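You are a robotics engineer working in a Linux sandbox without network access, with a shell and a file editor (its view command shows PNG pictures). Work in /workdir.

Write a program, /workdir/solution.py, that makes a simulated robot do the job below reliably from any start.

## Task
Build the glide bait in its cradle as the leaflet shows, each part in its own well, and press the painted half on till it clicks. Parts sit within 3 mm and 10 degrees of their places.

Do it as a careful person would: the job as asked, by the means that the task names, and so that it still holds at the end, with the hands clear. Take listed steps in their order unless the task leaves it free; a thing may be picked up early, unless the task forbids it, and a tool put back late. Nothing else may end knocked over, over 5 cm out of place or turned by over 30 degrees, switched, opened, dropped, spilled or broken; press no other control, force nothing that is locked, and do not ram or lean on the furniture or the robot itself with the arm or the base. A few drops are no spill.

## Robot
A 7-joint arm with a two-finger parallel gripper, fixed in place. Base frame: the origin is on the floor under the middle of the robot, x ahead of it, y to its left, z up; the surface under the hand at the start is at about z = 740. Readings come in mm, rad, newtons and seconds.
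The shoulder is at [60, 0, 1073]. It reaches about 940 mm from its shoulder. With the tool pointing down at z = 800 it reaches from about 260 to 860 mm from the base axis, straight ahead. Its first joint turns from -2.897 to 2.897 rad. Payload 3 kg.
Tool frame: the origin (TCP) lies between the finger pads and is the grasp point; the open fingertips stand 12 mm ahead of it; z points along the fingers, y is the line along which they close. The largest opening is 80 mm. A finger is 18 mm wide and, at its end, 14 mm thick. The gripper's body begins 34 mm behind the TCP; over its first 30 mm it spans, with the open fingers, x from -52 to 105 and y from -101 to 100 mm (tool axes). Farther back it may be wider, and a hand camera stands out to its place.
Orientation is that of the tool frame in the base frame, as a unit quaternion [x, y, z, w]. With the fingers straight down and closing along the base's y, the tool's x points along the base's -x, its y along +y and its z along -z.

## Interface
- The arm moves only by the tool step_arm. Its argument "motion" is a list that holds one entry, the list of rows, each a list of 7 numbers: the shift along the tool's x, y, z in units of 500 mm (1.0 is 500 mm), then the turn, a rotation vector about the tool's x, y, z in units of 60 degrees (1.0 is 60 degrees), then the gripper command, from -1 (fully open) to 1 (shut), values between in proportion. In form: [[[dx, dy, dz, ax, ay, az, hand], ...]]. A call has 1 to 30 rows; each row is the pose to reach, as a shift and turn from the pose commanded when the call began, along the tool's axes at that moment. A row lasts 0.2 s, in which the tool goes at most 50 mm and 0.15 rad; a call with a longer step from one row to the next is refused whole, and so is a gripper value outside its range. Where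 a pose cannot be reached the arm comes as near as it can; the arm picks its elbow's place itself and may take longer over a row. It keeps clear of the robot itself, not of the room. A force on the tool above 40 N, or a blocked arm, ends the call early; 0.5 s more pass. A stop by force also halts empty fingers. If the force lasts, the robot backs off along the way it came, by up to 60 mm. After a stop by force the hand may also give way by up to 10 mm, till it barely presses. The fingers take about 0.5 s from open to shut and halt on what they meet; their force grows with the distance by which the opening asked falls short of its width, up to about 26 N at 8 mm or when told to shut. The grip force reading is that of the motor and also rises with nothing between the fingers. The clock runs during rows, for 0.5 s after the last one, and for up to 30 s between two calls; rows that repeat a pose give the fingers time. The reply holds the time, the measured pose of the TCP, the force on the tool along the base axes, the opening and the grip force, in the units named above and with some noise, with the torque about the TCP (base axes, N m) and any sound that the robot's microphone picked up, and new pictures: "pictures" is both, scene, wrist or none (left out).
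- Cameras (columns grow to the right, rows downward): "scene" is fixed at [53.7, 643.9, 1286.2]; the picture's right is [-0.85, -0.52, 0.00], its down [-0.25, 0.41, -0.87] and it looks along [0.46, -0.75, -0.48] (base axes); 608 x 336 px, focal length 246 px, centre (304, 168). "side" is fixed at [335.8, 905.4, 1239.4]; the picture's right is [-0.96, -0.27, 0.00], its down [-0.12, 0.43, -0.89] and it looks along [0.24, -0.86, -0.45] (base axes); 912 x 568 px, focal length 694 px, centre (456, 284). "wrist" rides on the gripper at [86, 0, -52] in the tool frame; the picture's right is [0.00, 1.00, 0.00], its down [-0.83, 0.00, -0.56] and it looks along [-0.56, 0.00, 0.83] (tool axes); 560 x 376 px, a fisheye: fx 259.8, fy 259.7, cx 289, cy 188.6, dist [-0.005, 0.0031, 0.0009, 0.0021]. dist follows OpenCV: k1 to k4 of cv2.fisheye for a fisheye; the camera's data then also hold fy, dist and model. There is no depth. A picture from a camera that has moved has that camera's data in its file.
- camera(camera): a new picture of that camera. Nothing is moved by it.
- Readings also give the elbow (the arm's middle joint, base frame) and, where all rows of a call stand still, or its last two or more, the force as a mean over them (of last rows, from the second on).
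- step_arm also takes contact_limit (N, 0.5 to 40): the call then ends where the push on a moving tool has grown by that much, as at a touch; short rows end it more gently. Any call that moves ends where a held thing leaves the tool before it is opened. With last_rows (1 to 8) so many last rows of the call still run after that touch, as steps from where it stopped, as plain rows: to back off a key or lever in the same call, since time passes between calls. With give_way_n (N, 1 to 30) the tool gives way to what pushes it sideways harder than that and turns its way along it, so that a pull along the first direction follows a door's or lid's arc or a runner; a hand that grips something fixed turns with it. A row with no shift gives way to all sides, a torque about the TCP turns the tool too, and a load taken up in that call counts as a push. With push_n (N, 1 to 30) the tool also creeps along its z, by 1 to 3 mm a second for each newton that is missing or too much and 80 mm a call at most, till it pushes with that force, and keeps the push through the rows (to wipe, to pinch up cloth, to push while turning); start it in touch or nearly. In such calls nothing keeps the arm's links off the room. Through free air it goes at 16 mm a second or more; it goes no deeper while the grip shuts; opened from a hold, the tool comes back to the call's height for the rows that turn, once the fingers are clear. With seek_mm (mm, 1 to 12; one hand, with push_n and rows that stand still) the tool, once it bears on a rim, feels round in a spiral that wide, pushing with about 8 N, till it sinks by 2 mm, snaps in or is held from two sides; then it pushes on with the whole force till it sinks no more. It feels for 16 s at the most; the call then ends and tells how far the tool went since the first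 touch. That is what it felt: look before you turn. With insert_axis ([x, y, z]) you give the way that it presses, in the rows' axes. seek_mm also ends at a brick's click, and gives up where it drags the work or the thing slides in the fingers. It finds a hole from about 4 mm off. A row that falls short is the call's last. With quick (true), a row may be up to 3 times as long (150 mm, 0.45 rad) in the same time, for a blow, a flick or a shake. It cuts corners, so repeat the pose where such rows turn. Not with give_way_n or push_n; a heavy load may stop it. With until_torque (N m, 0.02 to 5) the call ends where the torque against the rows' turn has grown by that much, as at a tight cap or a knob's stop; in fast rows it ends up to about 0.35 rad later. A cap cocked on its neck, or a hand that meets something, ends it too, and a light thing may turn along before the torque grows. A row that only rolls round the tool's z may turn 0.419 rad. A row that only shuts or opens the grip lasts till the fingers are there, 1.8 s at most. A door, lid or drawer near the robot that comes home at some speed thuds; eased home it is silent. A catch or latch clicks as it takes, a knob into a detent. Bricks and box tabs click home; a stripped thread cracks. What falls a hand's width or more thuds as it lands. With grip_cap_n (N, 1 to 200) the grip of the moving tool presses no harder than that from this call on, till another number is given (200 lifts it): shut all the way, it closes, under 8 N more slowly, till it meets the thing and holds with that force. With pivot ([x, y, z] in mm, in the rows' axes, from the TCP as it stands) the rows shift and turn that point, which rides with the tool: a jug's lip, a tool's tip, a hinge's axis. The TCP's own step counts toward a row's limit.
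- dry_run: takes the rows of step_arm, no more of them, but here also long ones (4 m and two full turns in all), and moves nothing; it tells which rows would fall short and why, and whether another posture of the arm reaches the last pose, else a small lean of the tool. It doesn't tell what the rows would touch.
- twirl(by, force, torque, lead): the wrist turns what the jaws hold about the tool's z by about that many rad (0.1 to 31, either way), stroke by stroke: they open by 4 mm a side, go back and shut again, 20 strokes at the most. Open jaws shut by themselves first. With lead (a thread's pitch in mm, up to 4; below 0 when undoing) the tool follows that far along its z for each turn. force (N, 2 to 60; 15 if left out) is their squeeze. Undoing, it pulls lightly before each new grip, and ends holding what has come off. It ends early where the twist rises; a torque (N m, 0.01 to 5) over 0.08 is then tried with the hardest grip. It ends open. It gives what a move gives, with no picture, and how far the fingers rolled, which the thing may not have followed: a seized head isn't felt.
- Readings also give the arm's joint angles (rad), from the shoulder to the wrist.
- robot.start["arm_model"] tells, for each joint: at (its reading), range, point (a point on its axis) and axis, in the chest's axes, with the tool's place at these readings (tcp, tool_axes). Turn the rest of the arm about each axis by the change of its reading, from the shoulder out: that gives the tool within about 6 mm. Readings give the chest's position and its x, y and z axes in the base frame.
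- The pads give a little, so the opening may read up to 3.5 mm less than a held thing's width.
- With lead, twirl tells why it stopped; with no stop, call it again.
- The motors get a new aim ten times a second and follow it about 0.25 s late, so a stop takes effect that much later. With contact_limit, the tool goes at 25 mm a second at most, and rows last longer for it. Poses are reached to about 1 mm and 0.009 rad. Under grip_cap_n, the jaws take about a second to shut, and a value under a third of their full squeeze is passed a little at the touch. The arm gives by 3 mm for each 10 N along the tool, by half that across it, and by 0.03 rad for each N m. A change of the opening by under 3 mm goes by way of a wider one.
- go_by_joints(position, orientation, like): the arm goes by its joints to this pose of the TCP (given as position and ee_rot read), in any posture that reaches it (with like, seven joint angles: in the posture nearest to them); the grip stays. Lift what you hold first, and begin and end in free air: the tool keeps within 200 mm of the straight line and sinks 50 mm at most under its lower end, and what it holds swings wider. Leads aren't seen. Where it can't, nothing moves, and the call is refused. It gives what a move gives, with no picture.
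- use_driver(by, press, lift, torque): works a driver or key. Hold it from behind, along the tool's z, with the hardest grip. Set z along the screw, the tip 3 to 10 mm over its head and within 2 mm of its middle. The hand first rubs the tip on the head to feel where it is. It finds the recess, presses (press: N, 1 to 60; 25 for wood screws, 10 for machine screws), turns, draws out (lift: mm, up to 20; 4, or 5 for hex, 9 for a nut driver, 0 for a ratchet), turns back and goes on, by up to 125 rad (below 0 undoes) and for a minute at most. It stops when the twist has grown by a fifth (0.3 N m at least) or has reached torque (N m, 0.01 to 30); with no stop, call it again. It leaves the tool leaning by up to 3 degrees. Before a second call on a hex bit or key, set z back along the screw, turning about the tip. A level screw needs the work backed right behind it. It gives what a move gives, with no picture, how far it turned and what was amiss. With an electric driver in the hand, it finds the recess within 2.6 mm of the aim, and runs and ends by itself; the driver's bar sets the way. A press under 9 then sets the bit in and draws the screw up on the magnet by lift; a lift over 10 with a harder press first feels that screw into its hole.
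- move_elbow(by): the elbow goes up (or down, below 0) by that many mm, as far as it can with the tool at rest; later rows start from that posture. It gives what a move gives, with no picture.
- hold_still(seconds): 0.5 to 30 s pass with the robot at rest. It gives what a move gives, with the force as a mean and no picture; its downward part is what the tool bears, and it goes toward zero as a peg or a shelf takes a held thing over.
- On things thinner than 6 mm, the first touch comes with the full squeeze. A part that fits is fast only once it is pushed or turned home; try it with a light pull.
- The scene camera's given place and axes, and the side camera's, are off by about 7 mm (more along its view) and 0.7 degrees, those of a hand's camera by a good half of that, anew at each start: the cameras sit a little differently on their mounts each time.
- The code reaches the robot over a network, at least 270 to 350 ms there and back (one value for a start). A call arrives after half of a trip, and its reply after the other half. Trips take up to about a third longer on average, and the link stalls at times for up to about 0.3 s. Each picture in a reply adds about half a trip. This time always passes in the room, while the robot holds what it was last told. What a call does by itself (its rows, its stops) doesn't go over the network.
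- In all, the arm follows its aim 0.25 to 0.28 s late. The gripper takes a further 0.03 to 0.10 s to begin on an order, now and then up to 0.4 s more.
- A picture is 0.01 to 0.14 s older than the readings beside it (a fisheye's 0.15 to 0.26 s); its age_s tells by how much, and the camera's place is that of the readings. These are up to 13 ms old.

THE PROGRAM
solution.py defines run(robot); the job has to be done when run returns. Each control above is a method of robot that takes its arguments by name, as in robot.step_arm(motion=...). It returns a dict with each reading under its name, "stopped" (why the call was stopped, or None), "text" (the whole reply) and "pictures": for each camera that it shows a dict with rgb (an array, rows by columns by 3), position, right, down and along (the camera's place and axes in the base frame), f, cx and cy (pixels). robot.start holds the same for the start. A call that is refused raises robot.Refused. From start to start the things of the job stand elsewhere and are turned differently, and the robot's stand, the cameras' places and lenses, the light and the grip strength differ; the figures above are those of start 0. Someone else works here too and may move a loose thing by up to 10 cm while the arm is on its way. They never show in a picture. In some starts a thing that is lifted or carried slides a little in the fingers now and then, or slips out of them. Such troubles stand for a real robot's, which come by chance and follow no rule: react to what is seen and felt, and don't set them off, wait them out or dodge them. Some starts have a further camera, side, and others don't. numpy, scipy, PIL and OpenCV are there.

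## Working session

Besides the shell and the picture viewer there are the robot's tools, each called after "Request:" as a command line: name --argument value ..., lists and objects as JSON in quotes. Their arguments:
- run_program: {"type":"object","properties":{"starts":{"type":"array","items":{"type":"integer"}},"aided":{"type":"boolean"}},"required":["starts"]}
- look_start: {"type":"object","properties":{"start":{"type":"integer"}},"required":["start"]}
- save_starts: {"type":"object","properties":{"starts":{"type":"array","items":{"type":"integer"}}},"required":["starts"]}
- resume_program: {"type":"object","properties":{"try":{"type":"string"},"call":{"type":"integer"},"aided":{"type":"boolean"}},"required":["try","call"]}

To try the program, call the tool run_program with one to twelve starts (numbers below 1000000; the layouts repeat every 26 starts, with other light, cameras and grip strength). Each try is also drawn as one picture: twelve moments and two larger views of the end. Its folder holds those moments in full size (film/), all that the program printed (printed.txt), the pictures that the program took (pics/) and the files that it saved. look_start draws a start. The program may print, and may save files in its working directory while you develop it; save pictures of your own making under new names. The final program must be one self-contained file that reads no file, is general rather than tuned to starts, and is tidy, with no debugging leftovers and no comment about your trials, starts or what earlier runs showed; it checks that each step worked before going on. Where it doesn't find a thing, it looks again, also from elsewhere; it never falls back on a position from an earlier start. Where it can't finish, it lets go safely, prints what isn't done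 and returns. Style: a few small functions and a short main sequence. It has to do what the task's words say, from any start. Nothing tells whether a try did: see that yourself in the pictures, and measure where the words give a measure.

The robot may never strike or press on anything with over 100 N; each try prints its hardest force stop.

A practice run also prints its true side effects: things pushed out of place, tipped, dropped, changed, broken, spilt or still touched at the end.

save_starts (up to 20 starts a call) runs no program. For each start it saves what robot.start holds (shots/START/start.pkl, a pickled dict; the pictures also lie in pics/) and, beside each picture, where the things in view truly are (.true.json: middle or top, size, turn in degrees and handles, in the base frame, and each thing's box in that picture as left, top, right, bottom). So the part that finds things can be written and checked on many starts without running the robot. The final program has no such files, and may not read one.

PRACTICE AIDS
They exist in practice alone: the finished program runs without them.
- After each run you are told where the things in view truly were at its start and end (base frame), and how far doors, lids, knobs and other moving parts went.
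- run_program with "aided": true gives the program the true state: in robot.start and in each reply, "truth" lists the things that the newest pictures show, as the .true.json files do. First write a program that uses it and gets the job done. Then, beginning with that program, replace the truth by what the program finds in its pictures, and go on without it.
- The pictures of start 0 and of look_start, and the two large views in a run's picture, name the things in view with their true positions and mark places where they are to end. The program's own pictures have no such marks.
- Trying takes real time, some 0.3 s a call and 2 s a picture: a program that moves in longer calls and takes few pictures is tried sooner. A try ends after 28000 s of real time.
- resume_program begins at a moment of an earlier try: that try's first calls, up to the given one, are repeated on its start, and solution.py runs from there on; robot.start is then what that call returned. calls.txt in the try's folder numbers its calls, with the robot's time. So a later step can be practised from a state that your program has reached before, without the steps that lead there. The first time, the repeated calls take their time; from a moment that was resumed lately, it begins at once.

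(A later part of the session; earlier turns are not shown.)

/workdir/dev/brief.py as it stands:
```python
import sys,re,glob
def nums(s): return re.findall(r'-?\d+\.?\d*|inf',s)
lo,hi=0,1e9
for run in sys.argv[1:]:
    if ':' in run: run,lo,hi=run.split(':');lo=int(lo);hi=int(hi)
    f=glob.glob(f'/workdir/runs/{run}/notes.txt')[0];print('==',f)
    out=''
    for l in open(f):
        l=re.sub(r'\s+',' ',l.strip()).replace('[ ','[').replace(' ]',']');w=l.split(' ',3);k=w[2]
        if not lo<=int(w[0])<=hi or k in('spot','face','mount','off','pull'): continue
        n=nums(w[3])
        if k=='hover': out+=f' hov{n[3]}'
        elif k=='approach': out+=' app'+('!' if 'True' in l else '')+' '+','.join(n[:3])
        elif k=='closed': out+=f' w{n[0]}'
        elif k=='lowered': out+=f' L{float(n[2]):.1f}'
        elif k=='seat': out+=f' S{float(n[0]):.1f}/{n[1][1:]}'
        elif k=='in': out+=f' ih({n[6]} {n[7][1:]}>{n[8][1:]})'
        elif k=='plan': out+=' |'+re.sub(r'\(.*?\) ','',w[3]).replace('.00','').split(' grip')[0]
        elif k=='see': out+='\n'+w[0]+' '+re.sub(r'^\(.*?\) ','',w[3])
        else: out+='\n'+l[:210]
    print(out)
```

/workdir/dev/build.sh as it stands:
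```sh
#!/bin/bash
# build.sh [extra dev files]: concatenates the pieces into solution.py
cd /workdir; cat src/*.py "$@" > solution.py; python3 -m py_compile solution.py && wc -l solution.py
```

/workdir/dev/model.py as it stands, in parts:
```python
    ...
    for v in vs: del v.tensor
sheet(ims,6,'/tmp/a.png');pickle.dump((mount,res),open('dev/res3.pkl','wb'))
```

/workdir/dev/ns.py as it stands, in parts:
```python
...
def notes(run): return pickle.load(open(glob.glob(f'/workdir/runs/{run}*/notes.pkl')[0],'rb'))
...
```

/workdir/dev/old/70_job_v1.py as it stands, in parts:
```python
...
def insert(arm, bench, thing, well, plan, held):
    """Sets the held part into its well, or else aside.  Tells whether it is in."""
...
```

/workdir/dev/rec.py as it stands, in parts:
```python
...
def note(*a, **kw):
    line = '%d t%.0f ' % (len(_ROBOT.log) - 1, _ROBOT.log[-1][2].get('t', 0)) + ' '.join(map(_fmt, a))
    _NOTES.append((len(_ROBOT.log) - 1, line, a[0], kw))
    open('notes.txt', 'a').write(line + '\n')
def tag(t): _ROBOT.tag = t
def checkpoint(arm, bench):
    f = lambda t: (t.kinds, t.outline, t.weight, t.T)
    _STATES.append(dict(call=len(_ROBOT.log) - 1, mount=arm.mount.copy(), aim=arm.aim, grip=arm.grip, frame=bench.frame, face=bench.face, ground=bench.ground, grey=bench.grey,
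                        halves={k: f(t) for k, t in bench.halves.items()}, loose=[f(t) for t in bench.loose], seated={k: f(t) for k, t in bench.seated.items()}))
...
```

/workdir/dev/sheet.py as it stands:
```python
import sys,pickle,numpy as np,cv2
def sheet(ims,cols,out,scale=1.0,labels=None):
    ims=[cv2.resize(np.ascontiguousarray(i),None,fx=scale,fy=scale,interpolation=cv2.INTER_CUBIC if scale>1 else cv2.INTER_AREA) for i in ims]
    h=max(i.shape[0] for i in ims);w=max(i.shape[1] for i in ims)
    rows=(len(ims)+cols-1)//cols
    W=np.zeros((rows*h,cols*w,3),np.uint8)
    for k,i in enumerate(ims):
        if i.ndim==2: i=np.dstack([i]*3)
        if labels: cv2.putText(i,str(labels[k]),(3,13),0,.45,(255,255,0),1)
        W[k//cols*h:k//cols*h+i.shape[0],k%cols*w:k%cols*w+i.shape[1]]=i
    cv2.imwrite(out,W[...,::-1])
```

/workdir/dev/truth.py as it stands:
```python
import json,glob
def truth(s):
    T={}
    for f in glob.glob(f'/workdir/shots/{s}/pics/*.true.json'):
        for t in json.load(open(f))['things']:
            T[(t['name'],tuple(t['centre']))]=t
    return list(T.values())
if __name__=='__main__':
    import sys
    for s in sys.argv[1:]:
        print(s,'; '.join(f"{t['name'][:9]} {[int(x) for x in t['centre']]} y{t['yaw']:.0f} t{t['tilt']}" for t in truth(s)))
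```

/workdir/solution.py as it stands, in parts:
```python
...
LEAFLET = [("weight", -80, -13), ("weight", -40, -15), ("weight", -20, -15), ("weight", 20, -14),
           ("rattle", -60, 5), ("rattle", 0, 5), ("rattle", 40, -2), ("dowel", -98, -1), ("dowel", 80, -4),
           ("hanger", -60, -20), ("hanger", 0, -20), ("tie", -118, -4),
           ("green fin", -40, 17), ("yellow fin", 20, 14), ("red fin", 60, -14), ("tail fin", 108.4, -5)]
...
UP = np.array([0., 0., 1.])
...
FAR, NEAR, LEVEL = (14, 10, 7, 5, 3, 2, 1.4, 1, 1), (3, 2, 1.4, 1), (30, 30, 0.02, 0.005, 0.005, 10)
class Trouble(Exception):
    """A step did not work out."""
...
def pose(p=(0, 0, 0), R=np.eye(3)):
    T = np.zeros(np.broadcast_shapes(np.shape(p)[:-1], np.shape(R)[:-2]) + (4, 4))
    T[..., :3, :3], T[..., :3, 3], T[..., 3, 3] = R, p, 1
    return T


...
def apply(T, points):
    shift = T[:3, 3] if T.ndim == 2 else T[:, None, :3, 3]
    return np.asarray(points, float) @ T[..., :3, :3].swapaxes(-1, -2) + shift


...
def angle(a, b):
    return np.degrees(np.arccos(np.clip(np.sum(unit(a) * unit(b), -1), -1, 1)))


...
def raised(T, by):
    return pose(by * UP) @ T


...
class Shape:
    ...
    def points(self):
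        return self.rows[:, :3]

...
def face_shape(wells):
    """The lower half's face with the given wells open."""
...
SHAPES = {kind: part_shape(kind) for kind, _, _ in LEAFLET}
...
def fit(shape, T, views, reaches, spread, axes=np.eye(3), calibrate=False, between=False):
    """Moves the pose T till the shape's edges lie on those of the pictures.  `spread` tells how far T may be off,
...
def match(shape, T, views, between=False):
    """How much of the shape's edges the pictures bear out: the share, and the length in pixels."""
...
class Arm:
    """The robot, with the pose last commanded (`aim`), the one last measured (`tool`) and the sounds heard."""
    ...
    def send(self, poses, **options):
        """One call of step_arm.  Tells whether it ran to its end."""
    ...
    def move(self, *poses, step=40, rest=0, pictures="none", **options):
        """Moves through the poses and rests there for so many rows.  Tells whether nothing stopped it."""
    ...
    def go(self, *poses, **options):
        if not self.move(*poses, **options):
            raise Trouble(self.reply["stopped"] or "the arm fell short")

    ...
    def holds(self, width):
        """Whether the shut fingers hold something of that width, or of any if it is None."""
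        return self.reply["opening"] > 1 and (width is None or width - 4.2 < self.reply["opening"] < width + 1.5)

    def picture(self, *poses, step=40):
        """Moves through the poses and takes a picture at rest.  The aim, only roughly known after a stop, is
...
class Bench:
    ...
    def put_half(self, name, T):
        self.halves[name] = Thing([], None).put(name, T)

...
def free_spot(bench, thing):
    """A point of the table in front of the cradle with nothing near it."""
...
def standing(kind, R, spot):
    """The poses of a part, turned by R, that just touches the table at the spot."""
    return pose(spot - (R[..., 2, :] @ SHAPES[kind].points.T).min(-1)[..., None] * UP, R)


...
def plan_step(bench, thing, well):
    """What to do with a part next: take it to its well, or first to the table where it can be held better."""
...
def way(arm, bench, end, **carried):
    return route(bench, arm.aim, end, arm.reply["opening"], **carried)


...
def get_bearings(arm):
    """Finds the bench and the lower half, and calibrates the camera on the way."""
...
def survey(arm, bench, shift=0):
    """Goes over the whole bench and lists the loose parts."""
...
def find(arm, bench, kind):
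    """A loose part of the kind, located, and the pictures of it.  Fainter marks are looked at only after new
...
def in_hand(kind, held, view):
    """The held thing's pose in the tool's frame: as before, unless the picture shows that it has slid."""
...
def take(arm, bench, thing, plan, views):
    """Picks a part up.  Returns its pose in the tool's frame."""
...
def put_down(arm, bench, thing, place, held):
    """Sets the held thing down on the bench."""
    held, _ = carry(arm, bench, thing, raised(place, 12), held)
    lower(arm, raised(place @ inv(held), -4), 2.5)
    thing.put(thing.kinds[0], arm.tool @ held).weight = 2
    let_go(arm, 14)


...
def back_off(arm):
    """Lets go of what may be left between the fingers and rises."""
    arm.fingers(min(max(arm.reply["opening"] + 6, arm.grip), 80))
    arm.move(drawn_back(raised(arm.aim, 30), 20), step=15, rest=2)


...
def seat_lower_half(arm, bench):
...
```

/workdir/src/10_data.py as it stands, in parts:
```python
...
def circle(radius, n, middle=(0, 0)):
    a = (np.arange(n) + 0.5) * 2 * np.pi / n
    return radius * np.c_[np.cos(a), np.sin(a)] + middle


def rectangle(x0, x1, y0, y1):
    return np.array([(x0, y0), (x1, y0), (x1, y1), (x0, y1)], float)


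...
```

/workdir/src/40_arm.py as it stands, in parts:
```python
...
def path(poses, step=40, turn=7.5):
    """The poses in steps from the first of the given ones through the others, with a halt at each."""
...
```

```bash
cd /workdir; for s in 26 30 32; do python3 dev/brief.py 021_start$s | grep -vE "app [^ ]* w[0-9.]* ih\([^)]*\) L-?[01]\.[0-9] S-?[01]\.[0-9]/\.[0-9]*$" | sed -E 's/ up \[[^]]*\]//; s/ hov[0-9.]* app [^ ]*//' | cut -c1-300; done
```

```text
== /workdir/runs/021_start26/notes.txt

10 t45 located lower half [2.8 107. -6.3] [0.15 -0.04 0.] (0.98 0.24)
14 t64 located cradle [3.2 4.2 -0.6] [-1.4 0. 0.] (0.96 0.56)
16 t69 half hover [-0.11 -0.22 0.] -0.02 (0.97 1696.48) app 0.1,0.59,0.66 w56.70 ih(0.60 .95>.97) L-0.2
27 t100 located lower half [0.11 0.44 0.46] [0.09 -0.09 0.1] (0.99 0.29)
33 t130 located painted half [-2.5 194.9 -22.4] [-0. -0. -0.26] (0.77 0.40 0.85 0.58 0.55 0.49 0.63 0.45 0.76 0.55 0.41 0.41)
53 t200 stock ((red -277 100 1.00) (tai -282 -24 1.00) (yel -385 158 1.00) (gre -395 59 1.00) (wei 269 -68 0.59) (wei 403 -54 0.31) (wei 364 -43 0.25) (wei 252 13 0.47) (rat 333 44 0.64) (dow 223 51 0.46) (rat 
79 0.59 weight [263.3 -68.4 -33.] 0.84 [0. -0.1] |park 10.41 12 20 lean 25.06 53 w10.30 ih(2.77 .81>.94) L4.4
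166 0.46 dowel [223. 49.8 -20.8] 0.91 [-0.2 0.4] |insert 0.40 8 16 lean 0 0 w6.70 ih(7.48 .65>.73) L7.1 ih(5.51 .73>.76) L0.6 S0.8/.73
181 0.47 hanger [248. 9.8 -20.6] 0.78 [0.2 -0.4] |insert 2.84 6 14 lean 22.97 0 w4.70 ih(4.90 .73>.78) L7.6 ih(0.69 .78>.85) L0.6 S0.9/.71
198 0.32 hanger [235.9 231.8 -33.8] 0.41 [0.1 -0.1]
199 0.32 hanger [231.7 229.9 -22.3] 0.76 [0.2 -0.4] |park 8.11 12 20 lean 11.30 54 w11.00 ih(1.29 .77>.78) L4.5
224 0.32 hanger [-443.2 173.6 -34.3] 0.34 [0. -0.]
225 0.32 weight [-442.6 173.6 -29.9] 0.34 [0.1 -0.1]
226 0.32 weight [-442.3 174.4 -29.7] 0.27 [0. -0.]
269 1.00 red fin [-287. 109.7 -20.4] 0.87 [1.2 -0.5] |insert 1.50 12 20 lean 13.55 6 w10.80 ih(3.51 .72>.78) L8.7 ih(3.80 .72>.79) L8.5 ih(3.85 .71>.79) L8.5 L8.3 L8.6 L8.6 L8.5 L8.6 ih(5.96 .77>.79) L8.4 L8.6 L8.4 L8.5 L8.6 L8.6 L8.4 L8.5 L8.8 L8.4 ih(4.33 .78>.85) L5.0
322 2 red fin [-90.2 -163.1 -29.6] 0.89 [1.2 -0.4] |insert 1.53 12 20 lean 6.87 12 w11.00 ih(0.62 .78>.83) L8.2 ih(0.60 .79>.84) L8.1 ih(1.80 .78>.81) L8.1 L7.9 L8.1 L8.0 L8.1 L7.9 ih(1.92 .79>.82) L7.9 L8.1 L8.0 L8.0 L8.2 L8.0 L7.9 L8.0 L8.1 L8.1 ih(4.35 .83>.87) L4.3
374 2 red fin [-1.6 -161.9 -29.9] 0.91 [1.2 -0.5] |insert 2.60 6 22 lean 0.32 0 w4.90 ih(2.64 .82>.88) L7.8 ih(0.87 .85>.88) L7.7 ih(1.20 .87>.91) L8.2 L8.1 L7.5 L0.7 S0.8/.82
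398 1.00 tail fin [-297.5 10. -19.7] 0.89 [0.9 -1.] |insert 2.80 12 20 lean 7.48 0 w10.90 ih(4.53 .55>.91) L9.6 ih(1.45 .91>.89) L8.5 ih(1.82 .90>.93) L9.6 L9.3 L1.9 S2.4/.82 S1.5/.79 S0.6/.73 S0.2/.74 S0.3/.73 S1.1/.77 S0.6/.73 S0.5/.74 S3.0/.91 S3.1/.91 S0.4/.73 S0.9/.72 S1.0/.63 S0.3/.63 S0.2/.64
438 t1356 located painted half [-0.2 194.7 -22.4] [-0. -0. -0.07] (0.78 0.48 0.93 0.60 0.51 0.51 0.63 0.50 0.80 0.54 0.50 0.40) L-0.4
449 t1395 located painted half [0.1 186.6 -22.4] [-0. -0. -0.1] (0.81 0.47 0.92 0.57 0.48 0.53 0.61 0.51 0.76 0.54 0.45 0.43)
451 t1406 half hover [-0.19 -0.33 -0.] -0.13 (0.84 692.52) app -1.,1.,0. w56.20 ih(3.43 .51>.75) L-1.6
462 t1435 HEARD snap
463 t1437 pressed (-15 -1 16.60) -0.67 (-8.60 -3.70 24.70) None
469 t1456 located painted half [-0.34 -0.94 0.59] [0. -0. 0.29] (0.83 0.52 0.65 0.52 0.97 0.63 0.46 0.41 0.53 0.42 0.61 0.52)
== /workdir/runs/021_start30/notes.txt

10 t45 located lower half [-2.2 103. -6.2] [0.19 -0.03 0.01] (0.98 0.24)
14 t64 located cradle [-1.9 0.3 -1.6] [-1.3 -0.1 0.1] (0.97 0.55)
16 t70 half hover [-0.19 -0.31 0.] -0.02 (0.94 1691.69) app -0.1,1.3,0.1 w56.40 ih(0.69 .84>.96) L1.3
27 t101 located lower half [-0.7 0.1 1.4] [0.38 0.24 -0.19] (0.98 0.27)
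33 t132 located painted half [-2.9 195.1 -22.4] [-0. -0. -0.24] (0.75 0.42 0.86 0.56 0.52 0.51 0.63 0.48 0.78 0.51 0.43 0.43)
54 t204 stock ((red -188 127 1.00) (tai -374 62 1.00) (yel -262 178 1.00) (gre -377 150 1.00) (dow 387 -58 0.51) (wei 332 -16 0.63) (wei 214 22 0.57) (wei 186 31 0.51) (wei -600 53 0.21) (wei 215 100 0.43) (wei
167 0.43 hanger [205.2 176.4 -20.9] 0.79 [0.3 -0.5] |park 1.02 12 20 lean 10.97 12 w10.90 ih(3.25 .82>.86) L4.3
192 0.43 tie [213.8 98.7 -20.8] 0.71 [0.2 -0.4]
194 0.37 hanger [323.4 131.6 -20.2] 0.69 [0.2 -0.4] |insert 2.29 6 20 lean 6.89 0 w4.90 ih(1.51 .56>.65) L7.9 ih(1.35 .60>.77) L0.9 S0.5/.66
211 0.43 tie [213.5 99.1 -21.2] 0.71 [0.2 -0.3] |insert 0.54 6 14 lean 0 0 w5.20 ih(4.87 .66>.73) L7.6 ih(0.97 .68>.75) L7.7 ih(0.94 .66>.72) L7.9 L8.2 L8.3 L8.3 L8.1 L0.3 S-0.4/.58
240 1.00 green fin [-382.5 138.4 -28.8] 0.80 [-0.3 -0.7] |park 7.23 None 38 lean 32 32 w0.10
245 t819 TROUBLE green fin the fingers did not close on it as planned
249 3 green fin [-399.7 128.7 -29.9] 0.82 [-0.2 -0.6]
251 3 green fin [-399.6 128.7 -30.1] 0.84 [-0.3 -0.8] |park 6.59 12 20 lean 31.78 48 w11.10 ih(3.82 .59>.73) L3.9
262 2 green fin [-90.1 -159.6 -29.8] 0.84 [-0.3 -0.7] |insert 1.61 6 14 lean 16.35 0 w4.80 ih(1.49 .69>.75) L7.4 ih(1.69 .67>.77) L7.8 ih(1.14 .71>.76) L6.8 L7.8 L8.2 L8.1 L8.2 L8.2 ih(1.77 .71>.75) L7.9 L8.0 L8.1 L8.2 L8.2 L8.3 L8.3 L8.1 L8.3 L8.2 ih(1.43 .80>.85) L4.3
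353 1.00 tail fin [-404. 29.7 -29.5] 0.89 [0.8 -0.8] |insert 2.93 12 20 lean 6 6 w10.40 ih(1.58 .67>.89) L0.4 S6.4/.85 S2.4/.85 S0.4/.74 S0.1/.69 S0.1/.69 S0.1/.70 S0.9/.74 S0.5/.69 S0.5/.68 S5.3/.79 S5.4/.79 S0.2/.74 S0.4/.69 S0.0/.56 S0.4/.54 S-0.2/.65 S0.2/.71 S1.2/.73 S-0.6/.76 S1.7/.84
393 t1254 located painted half [-2.4 195.3 -22.4] [-0. -0. -0.21] (0.78 0.48 0.89 0.60 0.55 0.49 0.63 0.49 0.76 0.52 0.49 0.43) L-0.6
404 t1294 located painted half [-2.7 185.1 -22.4] [-0. -0. -0.95] (0.78 0.49 0.89 0.56 0.58 0.52 0.63 0.47 0.77 0.49 0.47 0.42)
406 t1306 half hover [2.1 -0.7 0.] 0.14 (0.86 694.36) app 0.12,0.45,0.7 w56.40 ih(6.86 .57>.77) L4.1 ih(3.72 .52>.80) L-0.6
420 t1343 HEARD snap
421 t1344 pressed (-15 -1 16.60) -0.61 (-7.70 -2.40 20.30) None
427 t1364 located painted half [0.18 -0.41 0.6] [-0. 0. -0.27] (0.82 0.48 0.62 0.51 0.97 0.64 0.47 0.46 0.45 0.38 0.55 0.50)
== /workdir/runs/021_start32/notes.txt

10 t42 located lower half [-7.8 106.3 -6.] [0.17 -0.16 -0.05] (0.97 0.25)
14 t62 located cradle [-7.6 3.6 -0.7] [-1.4 -0. -0.1] (0.94 0.55)
16 t68 half hover [-0.38 0.02 0.01] -0.02 (0.93 1734.32) app 1.2,0.1,-0.1 w56.70 ih(0.87 .88>.96) L0.7
27 t97 located lower half [-0.75 -0.6 0.48] [-0.12 -0.13 0.06] (0.98 0.29)
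34 t127 located painted half [-2.3 195.9 -22.4] [-0. -0. -0.11] (0.82 0.51 0.87 0.62 0.56 0.56 0.64 0.48 0.80 0.53 0.49 0.41)
54 t194 stock ((red -239 92 1.00) (tai -245 -10 1.00) (yel -318 111 1.00) (gre -178 133 1.00) (wei 62 -141 0.60) (wei 271 -45 0.39) (wei 197 -28 0.57) (rat 201 16 0.62) (wei 215 44 0.52) (rat 401 44 0.61) (wei 
80 0.56 weight [221.7 74.5 -20.4] 0.74 [0.1 -0.1] |insert 0.41 12 20 lean 0 0 w10.50 ih(2.09 .46>.56) L8.6 ih(5.55 .69>.77) L1.5 S0.6/.55
119 0.62 rattle [199.7 14.4 -20.9] 0.86 [0.3 -1.4] |insert 0.42 12 20 lean 0 0 w10.00 ih(5.62 .74>.81) L7.4 ih(5.57 .75>.83) L0.4 S0.3/.67
171 0.39 weight [272. -46.5 -33.8] 0.46 [0.3 -0.3]
199 0.24 dowel [-243.1 270. -40.4] 0.34 [-0. 0.]
200 0.24 tie [-240.4 275.5 -40.2] 0.43 [0. 0.]
201 0.24 tie [-241.9 272.5 -42.] 0.45 [-0. 0.]
203 0.20 tie [214.9 246.1 -35.4] 0.77 [0.1 -0.1] |park 5.46 None 22 lean 32 32 w10.80 ih(1.04 .55>.70) L4.1
215 2 tie [89.5 -160.5 -35.9] 0.76 [0. 0.] |park 10.99 12 20 lean 48 36 w10.60 ih(3.00 .83>.87) L4.1
240 1.00 green fin [-162.6 128.4 -20.7] 0.81 [-0.3 -0.9] |insert 1.39 12 20 lean 10.40 6 w11.10 ih(3.29 .79>.85) L7.8 ih(3.06 .79>.87) L0.6 S2.1/.66
280 1.00 tail fin [-284.2 -1.3 -20.7] 0.88 [0.9 -1.3] |insert 1.52 12 20 lean 7.48 0.01 w10.80 ih(5.55 .51>.85) L10.2 ih(2.22 .81>.88) L10.1 ih(2.42 .80>.87) L10.4 L10.1 L10.2 L9.4 L8.7 L10.1 ih(3.32 .51>.88) L7.9 L7.8 L7.8 L7.8 L8.0 L7.6 L7.7 L7.9 L8.0 L8.0 ih(1.12 .85>.88) L4.3
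332 2 tail fin [-88.6 -160.8 -29.5] 0.89 [0.7 -1.1] |insert 1.34 12 20 lean 7.48 0.01 w10.80 ih(0.50 .86>.88) L8.7 ih(0.54 .85>.87) L0.8 S1.9/.69 S0.6/.77 S0.4/.74 S0.2/.73 S0.5/.71 S1.0/.77 S1.3/.71 S1.0/.66 S4.5/.79 S4.6/.79 S0.8/.68 S1.3/.77 S1.0/.58 S0.7/.57 S0.2/.60 S1.3/.70 S1.0/.70 S0.2/.76 S
363 t1193 located painted half [0.4 195.6 -22.4] [-0. -0. 0.03] (0.81 0.48 0.90 0.60 0.54 0.55 0.64 0.50 0.82 0.55 0.46 0.44)
365 t1206 half hover [1. -0.5 0.] -0.07 (0.80 706.94) app 1.1,-0.2,0.3 w56.50 ih(2.49 .54>.80) L-0.0
376 t1236 HEARD snap
377 t1237 pressed (-15 -1 16.60) -0.75 (-1.20 -2.50 19.70) None
383 t1257 located painted half [0.5 0.06 0.59] [0. -0. 0.61] (0.83 0.56 0.63 0.48 0.96 0.66 0.41 0.36 0.48 0.40 0.61 0.52)
```

```bash
cd /workdir; cp solution.py /tmp/solution_021.py; cat > dev/insexp.py <<'E'


def run(robot):
    arm = Arm(robot); rng = np.random.default_rng(int(abs(arm.tool[0, 3]) * 10))
    bench = get_bearings(arm); seat_lower_half(arm, bench)
    bench.put_half("painted half", pose(apply(bench.frame, (-2, 195, -22.4)), bench.frame[:3, :3]))
    survey(arm, bench); checkpoint(arm, bench)
    F = (1, 1, 0.02, 0.005, 0.005, 0.4)
    for well, trials in ((LEAFLET[14], 50), (LEAFLET[9], 40), (LEAFLET[1], 25)):
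        kind = well[0]
        for _ in range(4):
            try:
                thing, views = find(arm, bench, kind); plan = plan_step(bench, thing, well)
                held = take(arm, bench, thing, plan, views)
                if plan.into_well: break
                put_down(arm, bench, thing, plan.place, held)
            except Trouble as t:
                print(t); back_off(arm); survey(arm, bench)
        else: continue
        seat = inv(bench.face) @ plan.place
        note("EXP", kind, plan.width, angle((plan.place @ plan.grip)[:3, 2], -UP))
        try:
          for n in range(trials):
            load = apply(held, SHAPES[kind].points[::3]); tag("exp")
            view = arm.picture(*way(arm, bench, raised(bench.face @ seat, 17) @ inv(held), without=thing, load=load), step=30)
            if not arm.holds(None): raise Trouble("lost")
            held2 = in_hand(kind, held, view); held = held2
            shape = face_shape([w for w in LEAFLET if w not in bench.seated]); T = fit(shape, bench.face, [view], (5, *NEAR), F)
            sh = match(shape, T, [view])[0]
            if sh > 0.8: bench.face = T
            aside = rng.uniform(-1.5, 1.5, 2)
            tool = bench.face @ pose((*aside, 0)) @ seat @ inv(held)
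            rel = lambda: (inv(bench.face) @ arm.tool @ held - seat)[:3, 3]
            arm.go(raised(tool, 12), step=10)
            arm.move(raised(tool, 2), step=2.5, contact_limit=3)
            first, method = rel(), ["hard", "give", "push", "wiggle", "seek"][n % 5]
            if first[2] < 4: method = "none"
            down = (-UP @ arm.aim[:3, :3]).tolist(); t0 = arm.reply["t"]
            if method == "hard": arm.move(raised(arm.aim, -6), step=1, contact_limit=14)
            if method == "give": arm.send([raised(arm.aim, -z) for z in (.5, 1, 1.5, 2, 2.5, 3, 3.3, 3.6, 3.9, 4.2, 4.5)], give_way_n=1)
            if method == "push": arm.send([arm.aim] * 10, give_way_n=1, push_n=8, insert_axis=down)
            if method == "wiggle":
                a = np.arange(1, 25) * np.pi / 4; r = np.minimum(np.arange(1, 25) / 10, 1.8)
                arm.send(pose(np.c_[r * np.cos(a), r * np.sin(a), -1.2 + 0 * a]) @ arm.aim)
            if method == "seek": arm.send([arm.aim] * 2, push_n=6, seek_mm=3, insert_axis=down)
            note("TRY", kind, method, first, rel(), arm.reply["ft_force"], arm.reply["t"] - t0, (inv(bench.frame) @ T)[:3, 3], sh, arm.reply["text"].split("chest axes")[1][54:].replace("\n", " "), data=(kind, method, first, rel(), (inv(bench.frame) @ T), sh))
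            if method in ("give", "push", "seek") and "commanded pose" not in arm.reply["text"]: arm.aim = arm.tool
            arm.go(raised(arm.aim, 12 - rel()[2]), step=4)
          place = standing(kind, plan.place[:3, :3], free_spot(bench, thing))
          put_down(arm, bench, thing, place, held); bench.loose.remove(thing); bench.loose.append(thing); thing.kinds = ["x"]; thing.T = None
        except Trouble as t:
            print(t); back_off(arm)
    back_off(arm)
E
dev/build.sh dev/insexp.py dev/rec.py
```

```text
1635 solution.py
```

Request:
run_program --starts '[27,30,32]'

```text
start 27: the program ran to its end; ended at 1561 s after 659 calls; force stops 0; side effects: none; picture: runs/022_start27/film.png
truly, at the start (base frame, mm): lower bait half middle [656.0, 254.0, 765.0], turned -90.0 degrees; grey lead weight middle [835.0, -34.0, 749.0], turned -154.0 degrees; grey lead weight middle [567.0, -67.0, 758.0], turned -174.0 degrees; grey lead weight middle [769.0, -164.0, 758.0], turned 18.0 degrees; grey lead weight middle [760.0, -31.0, 758.0], turned 44.0 degrees; brass rattle middle [512.0, -221.0, 749.0], turned 92.0 degrees; brass rattle middle [587.0, -31.0, 758.0], turned -118.0 degrees; brass rattle middle [543.0, -22.0, 758.0], turned -52.0 degrees; blue dowel middle [700.0, -92.0, 758.0], turned 51.0 degrees; blue dowel middle [583.0, -185.0, 749.0], turned -91.0 degrees; short hook hanger middle [661.0, -83.0, 754.0], turned 112.0 degrees; short hook hanger middle [666.0, -233.0, 749.0], turned -79.0 degrees; long line tie middle [506.0, -170.0, 749.0], turned -104.0 degrees; green back fin middle [727.0, 396.0, 758.0], turned -14.0 degrees; yellow back fin middle [528.0, 615.0, 745.0], turned 74.0 degrees; red belly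 fin middle [648.0, 484.0, 758.0], turned -96.0 degrees
truly, at the end (base frame, mm): lower bait half middle [557.0, 199.0, 771.0], turned -90.0 degrees; grey lead weight middle [835.0, -34.0, 749.0], turned -154.0 degrees; grey lead weight middle [567.0, -67.0, 758.0], turned -174.0 degrees; grey lead weight middle [769.0, -164.0, 758.0], turned 18.0 degrees; grey lead weight middle [402.0, 20.0, 749.0], turned 149.0 degrees; brass rattle middle [512.0, -221.0, 749.0], turned 92.0 degrees; brass rattle middle [587.0, -31.0, 758.0], turned -118.0 degrees; brass rattle middle [543.0, -22.0, 758.0], turned -52.0 degrees; blue dowel middle [700.0, -92.0, 758.0], turned 51.0 degrees; blue dowel middle [583.0, -185.0, 749.0], turned -91.0 degrees; short hook hanger middle [396.0, 108.0, 745.0], turned -89.0 degrees; short hook hanger middle [666.0, -233.0, 749.0], turned -79.0 degrees; long line tie middle [506.0, -170.0, 749.0], turned -104.0 degrees; green back fin middle [727.0, 396.0, 758.0], turned -14.0 degrees; yellow back fin middle [528.0, 615.0, 745.0], turned 74.0 degrees; red belly fin middle [377.0, 282.0, 745.0], turned -76.0 degrees
the fingers did not close on it as planned
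stopped in row 18: the held thing left the tool; the commanded pose is now the measured one
calls 659 pictures 200 cpu 217 wall 2113 sim 1560.8

start 30: the program ran to its end; ended at 1594 s after 643 calls; force stops 0; side effects: none; picture: runs/022_start30/film.png
truly, at the start (base frame, mm): lower bait half middle [661.0, 199.0, 765.0], turned -90.0 degrees; grey lead weight middle [580.0, -13.0, 758.0], turned 135.0 degrees; grey lead weight middle [770.0, 33.0, 758.0], turned 156.0 degrees; grey lead weight middle [541.0, -131.0, 758.0], turned -70.0 degrees; grey lead weight middle [589.0, 16.0, 758.0], turned -119.0 degrees; brass rattle middle [784.0, -17.0, 758.0], turned 60.0 degrees; brass rattle middle [713.0, -70.0, 758.0], turned 158.0 degrees; brass rattle middle [760.0, -147.0, 758.0], turned 81.0 degrees; blue dowel middle [691.0, -11.0, 758.0], turned -152.0 degrees; blue dowel middle [501.0, -186.0, 749.0], turned 29.0 degrees; short hook hanger middle [742.0, -11.0, 754.0], turned 48.0 degrees; short hook hanger middle [700.0, -124.0, 754.0], turned 85.0 degrees; long line tie middle [647.0, -2.0, 758.0], turned -47.0 degrees; green back fin middle [714.0, 576.0, 750.0], turned -86.0 degrees; yellow back fin middle [734.0, 458.0, 754.0], turned -104.0 degrees; red belly fin middle [688.0, 390.0, 754.0], turned 76.0 degrees
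truly, at the end (base frame, mm): lower bait half middle [558.0, 199.0, 771.0], turned -90.0 degrees; grey lead weight middle [580.0, -13.0, 758.0], turned 135.0 degrees; grey lead weight middle [399.0, 20.0, 749.0], turned -119.0 degrees; grey lead weight middle [541.0, -131.0, 758.0], turned -70.0 degrees; grey lead weight middle [589.0, 16.0, 758.0], turned -119.0 degrees; brass rattle middle [784.0, -17.0, 758.0], turned 60.0 degrees; brass rattle middle [713.0, -70.0, 758.0], turned 158.0 degrees; brass rattle middle [760.0, -147.0, 758.0], turned 81.0 degrees; blue dowel middle [691.0, -11.0, 758.0], turned -152.0 degrees; blue dowel middle [501.0, -186.0, 749.0], turned 29.0 degrees; short hook hanger middle [388.0, 110.0, 745.0], turned -90.0 degrees; short hook hanger middle [700.0, -124.0, 754.0], turned 85.0 degrees; long line tie middle [647.0, -2.0, 758.0], turned -47.0 degrees; green back fin middle [714.0, 579.0, 749.0], turned -82.0 degrees; yellow back fin middle [734.0, 458.0, 754.0], turned -104.0 degrees; red belly fin middle [386.0, 284.0, 745.0], turned -87.0 degrees
calls 643 pictures 180 cpu 206 wall 2185 sim 1594.0

start 32: the program ran to its end; ended at 1534 s after 632 calls; force stops 0; side effects: none; picture: runs/022_start32/film.png
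truly, at the start (base frame, mm): lower bait half middle [503.0, 502.0, 765.0], turned -45.0 degrees; grey lead weight middle [373.0, 289.0, 749.0], turned -50.0 degrees; grey lead weight middle [640.0, 326.0, 758.0], turned -1.0 degrees; grey lead weight middle [548.0, 271.0, 758.0], turned 95.0 degrees; grey lead weight middle [612.0, 309.0, 758.0], turned 144.0 degrees; brass rattle middle [582.0, 299.0, 758.0], turned -149.0 degrees; brass rattle middle [745.0, 179.0, 749.0], turned -45.0 degrees; brass rattle middle [730.0, 369.0, 758.0], turned 150.0 degrees; blue dowel middle [660.0, 349.0, 758.0], turned 119.0 degrees; blue dowel middle [780.0, 196.0, 749.0], turned -167.0 degrees; short hook hanger middle [600.0, 338.0, 754.0], turned 139.0 degrees; short hook hanger middle [587.0, 203.0, 750.0], turned -4.0 degrees; long line tie middle [745.0, 464.0, 744.0], turned -47.0 degrees; green back fin middle [401.0, 652.0, 754.0], turned 45.0 degrees; yellow back fin middle [285.0, 732.0, 754.0], turned -9.0 degrees; red belly fin middle [329.0, 666.0, 754.0], turned 45.0 degrees
truly, at the end (base frame, mm): lower bait half middle [430.0, 428.0, 771.0], turned -45.0 degrees; grey lead weight middle [383.0, 253.0, 749.0], turned -41.0 degrees; grey lead weight middle [640.0, 326.0, 758.0], turned -1.0 degrees; grey lead weight middle [548.0, 270.0, 758.0], turned 95.0 degrees; grey lead weight middle [612.0, 309.0, 758.0], turned 144.0 degrees; brass rattle middle [582.0, 299.0, 758.0], turned -149.0 degrees; brass rattle middle [745.0, 179.0, 749.0], turned -45.0 degrees; brass rattle middle [730.0, 369.0, 758.0], turned 150.0 degrees; blue dowel middle [660.0, 348.0, 758.0], turned 119.0 degrees; blue dowel middle [780.0, 196.0, 749.0], turned -167.0 degrees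; short hook hanger middle [600.0, 338.0, 754.0], turned 139.0 degrees; short hook hanger middle [435.0, 178.0, 745.0], turned -45.0 degrees; long line tie middle [745.0, 464.0, 744.0], turned -47.0 degrees; green back fin middle [401.0, 651.0, 754.0], turned 45.0 degrees; yellow back fin middle [285.0, 732.0, 754.0], turned -9.0 degrees; red belly fin middle [251.0, 366.0, 745.0], turned -43.0 degrees
calls 632 pictures 179 cpu 318 wall 2304 sim 1533.7
```

```bash
cd /workdir; cat > /tmp/ie.py <<'E'
import sys;sys.path.insert(0,'dev')
from ns import *
import collections
import numpy as np
rows=[]
for s in (27,30,32):
    N,S=notes(f'022_start{s}')
    print(s,[n[1][:60] for n in N if n[2]=='EXP'])
    tr=[n for n in N if n[2]=='TRY']
    for a,b in zip(tr,tr[1:]+[None]):
        kind,method,first,last,F,sh=a[3]['data']
        mv=norm(apply(b[3]['data'][4],[(140,0,0),(-140,0,0)])-apply(F,[(140,0,0),(-140,0,0)]),axis=1).max() if b else 0
        rows.append((s,kind,method,first,last,mv,sh))
tab=collections.defaultdict(list)
for r in rows: tab[(r[1],r[2])].append(r)
for k in sorted(tab):
    v=tab[k];print(k,len(v),'in',sum(r[4][2]<6 for r in v),'moved %.1f/%.1f'%(np.mean([r[5] for r in v]),max(r[5] for r in v)))
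S=300;img=np.full((S*3,S*3,3),255,np.uint8)
col={'hard':(255,0,0),'give':(0,160,0),'push':(0,0,255),'wiggle':(200,0,200),'seek':(0,170,170),'none':(0,0,0)}
for s,kind,method,first,last,mv,sh in rows:
    i=(27,30,32).index(s);j=('red fin','hanger','weight').index(kind)
    o=np.array([i*S+S/2,j*S+S/2]);p=o+first[:2]*40
    cv2.rectangle(img,tuple((o-40).astype(int).tolist()),tuple((o+40).astype(int).tolist()),(200,200,200))
    cv2.circle(img,tuple(p.astype(int).tolist()),5,col[method],-1 if last[2]<6 else 1,cv2.LINE_AA)
    if method!='none': cv2.putText(img,'%.1f'%first[2],tuple((p+(5,3)).astype(int).tolist()),0,.3,(90,90,90))
cv2.imwrite('/tmp/a.png',img[...,::-1])
seen=set()
for n in tr:
    m=n[3]['data'][1];t=n[1][-170:]
    if (m,n[3]['data'][3][2]<6) not in seen: seen.add((m,n[3]['data'][3][2]<6));print(n[1][:330])
E
python3 /tmp/ie.py
```

```text
27 ['83 t273 EXP red fin 12 30.00', '342 t901 EXP hanger 12 6.01', '537 t1319 EXP weight 12 0.01']
30 ['55 t195 EXP red fin 12 6.00', '322 t884 EXP hanger 12 6.00', '527 t1350 EXP weight 12 0.01']
32 ['55 t188 EXP red fin 12 6.00', '314 t846 EXP hanger 12 18.00', '510 t1269 EXP weight 12 0.00']
('hanger', 'give') 15 in 4 moved 1.9/5.9
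('hanger', 'hard') 15 in 9 moved 2.4/6.7
('hanger', 'none') 41 in 41 moved 1.3/6.6
('hanger', 'push') 20 in 13 moved 1.7/5.2
('hanger', 'seek') 15 in 15 moved 2.5/5.5
('hanger', 'wiggle') 14 in 7 moved 1.5/3.4
('red fin', 'give') 23 in 13 moved 0.4/1.3
('red fin', 'hard') 19 in 15 moved 1.1/2.8
('red fin', 'none') 29 in 29 moved 0.7/2.0
('red fin', 'push') 25 in 18 moved 1.1/3.2
('red fin', 'seek') 27 in 27 moved 1.6/4.6
('red fin', 'wiggle') 27 in 10 moved 1.4/3.1
('weight', 'give') 11 in 3 moved 0.5/2.0
('weight', 'hard') 11 in 5 moved 0.7/2.7
('weight', 'none') 32 in 32 moved 1.2/3.1
('weight', 'push') 7 in 3 moved 0.9/2.4
('weight', 'seek') 6 in 6 moved 2.0/7.0
('weight', 'wiggle') 8 in 0 moved 1.4/2.6
58 t197 TRY red fin none [-1.4  0.6  1.8] [-1.4  0.6  1.8] (-0.20 0.00 -1.00) 0.00 [-0.02 -0.28 -0.  ] 0.84 
71 t225 TRY red fin wiggle [-0.1 -2.1  8.1] [ 0.  -0.5  7.7] (-0.80 -0.40 3.20) 5.60 [-0.5 -1.7 -0. ] 0.82 
76 t239 TRY red fin seek [-1.6  0.1  7.4] [-1.2  2.2  0.1] (0.30 -0.10 0.50) 6.80 [-0.8 -1.2 -0. ] 0.83 stopped in row 2: it sank and bears again, or is held from two sides; the commanded pose is now the measured one
85 t257 TRY red fin give [-0.9  1.2  7.6] [-0.4  0.5  7.1] (0.30 -0.60 1.00) 3.10 [-1.3  0.9  0. ] 0.84 
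104 t298 TRY red fin hard [-1.1 -1.3  7.6] [-1.5 -1.5  2.3] (0.10 0.60 -1.00) 2.30 [ 0.01  0.92 -0.  ] 0.84 
114 t319 TRY red fin push [-1.7  0.9  7.9] [-1.5  0.8  7.8] (0.30 -0.40 8.00) 2.80 [-1.5 -0.3 -0. ] 0.83 0.0001, 1.0]]
129 t355 TRY red fin hard [ 1.7 -1.7  7.9] [ 1.5 -1.3  7.8] (-1.20 -0.10 1.60) 2.80 [-1.2 -1.4 -0. ] 0.83 stopped in row 7: the force on the tool changed by as much as was asked; the commanded pose now lies on the row's line, as far along as the tool got
138 t373 TRY red fin push [ 0.2 -1.3  7.9] [ 0.36  0.18 -0.22] (0.20 1.10 8.00) 2.90 [-0.2 -1.1 -0. ] 0.82 0.0001, 1.0]]
143 t386 TRY red fin wiggle [ 0.2 -1.3  7.8] [0.5 0.1 5.2] (-0.30 1.90 1.40) 5.70 [ 0.  -1.3 -0. ] 0.81 
158 t421 TRY red fin give [-0.7  1.2  7.1] [0.1 0.2 5.7] (-0.40 0.20 -1.20) 3.10 [ 0.01 -0.25 -0.  ] 0.84 
```

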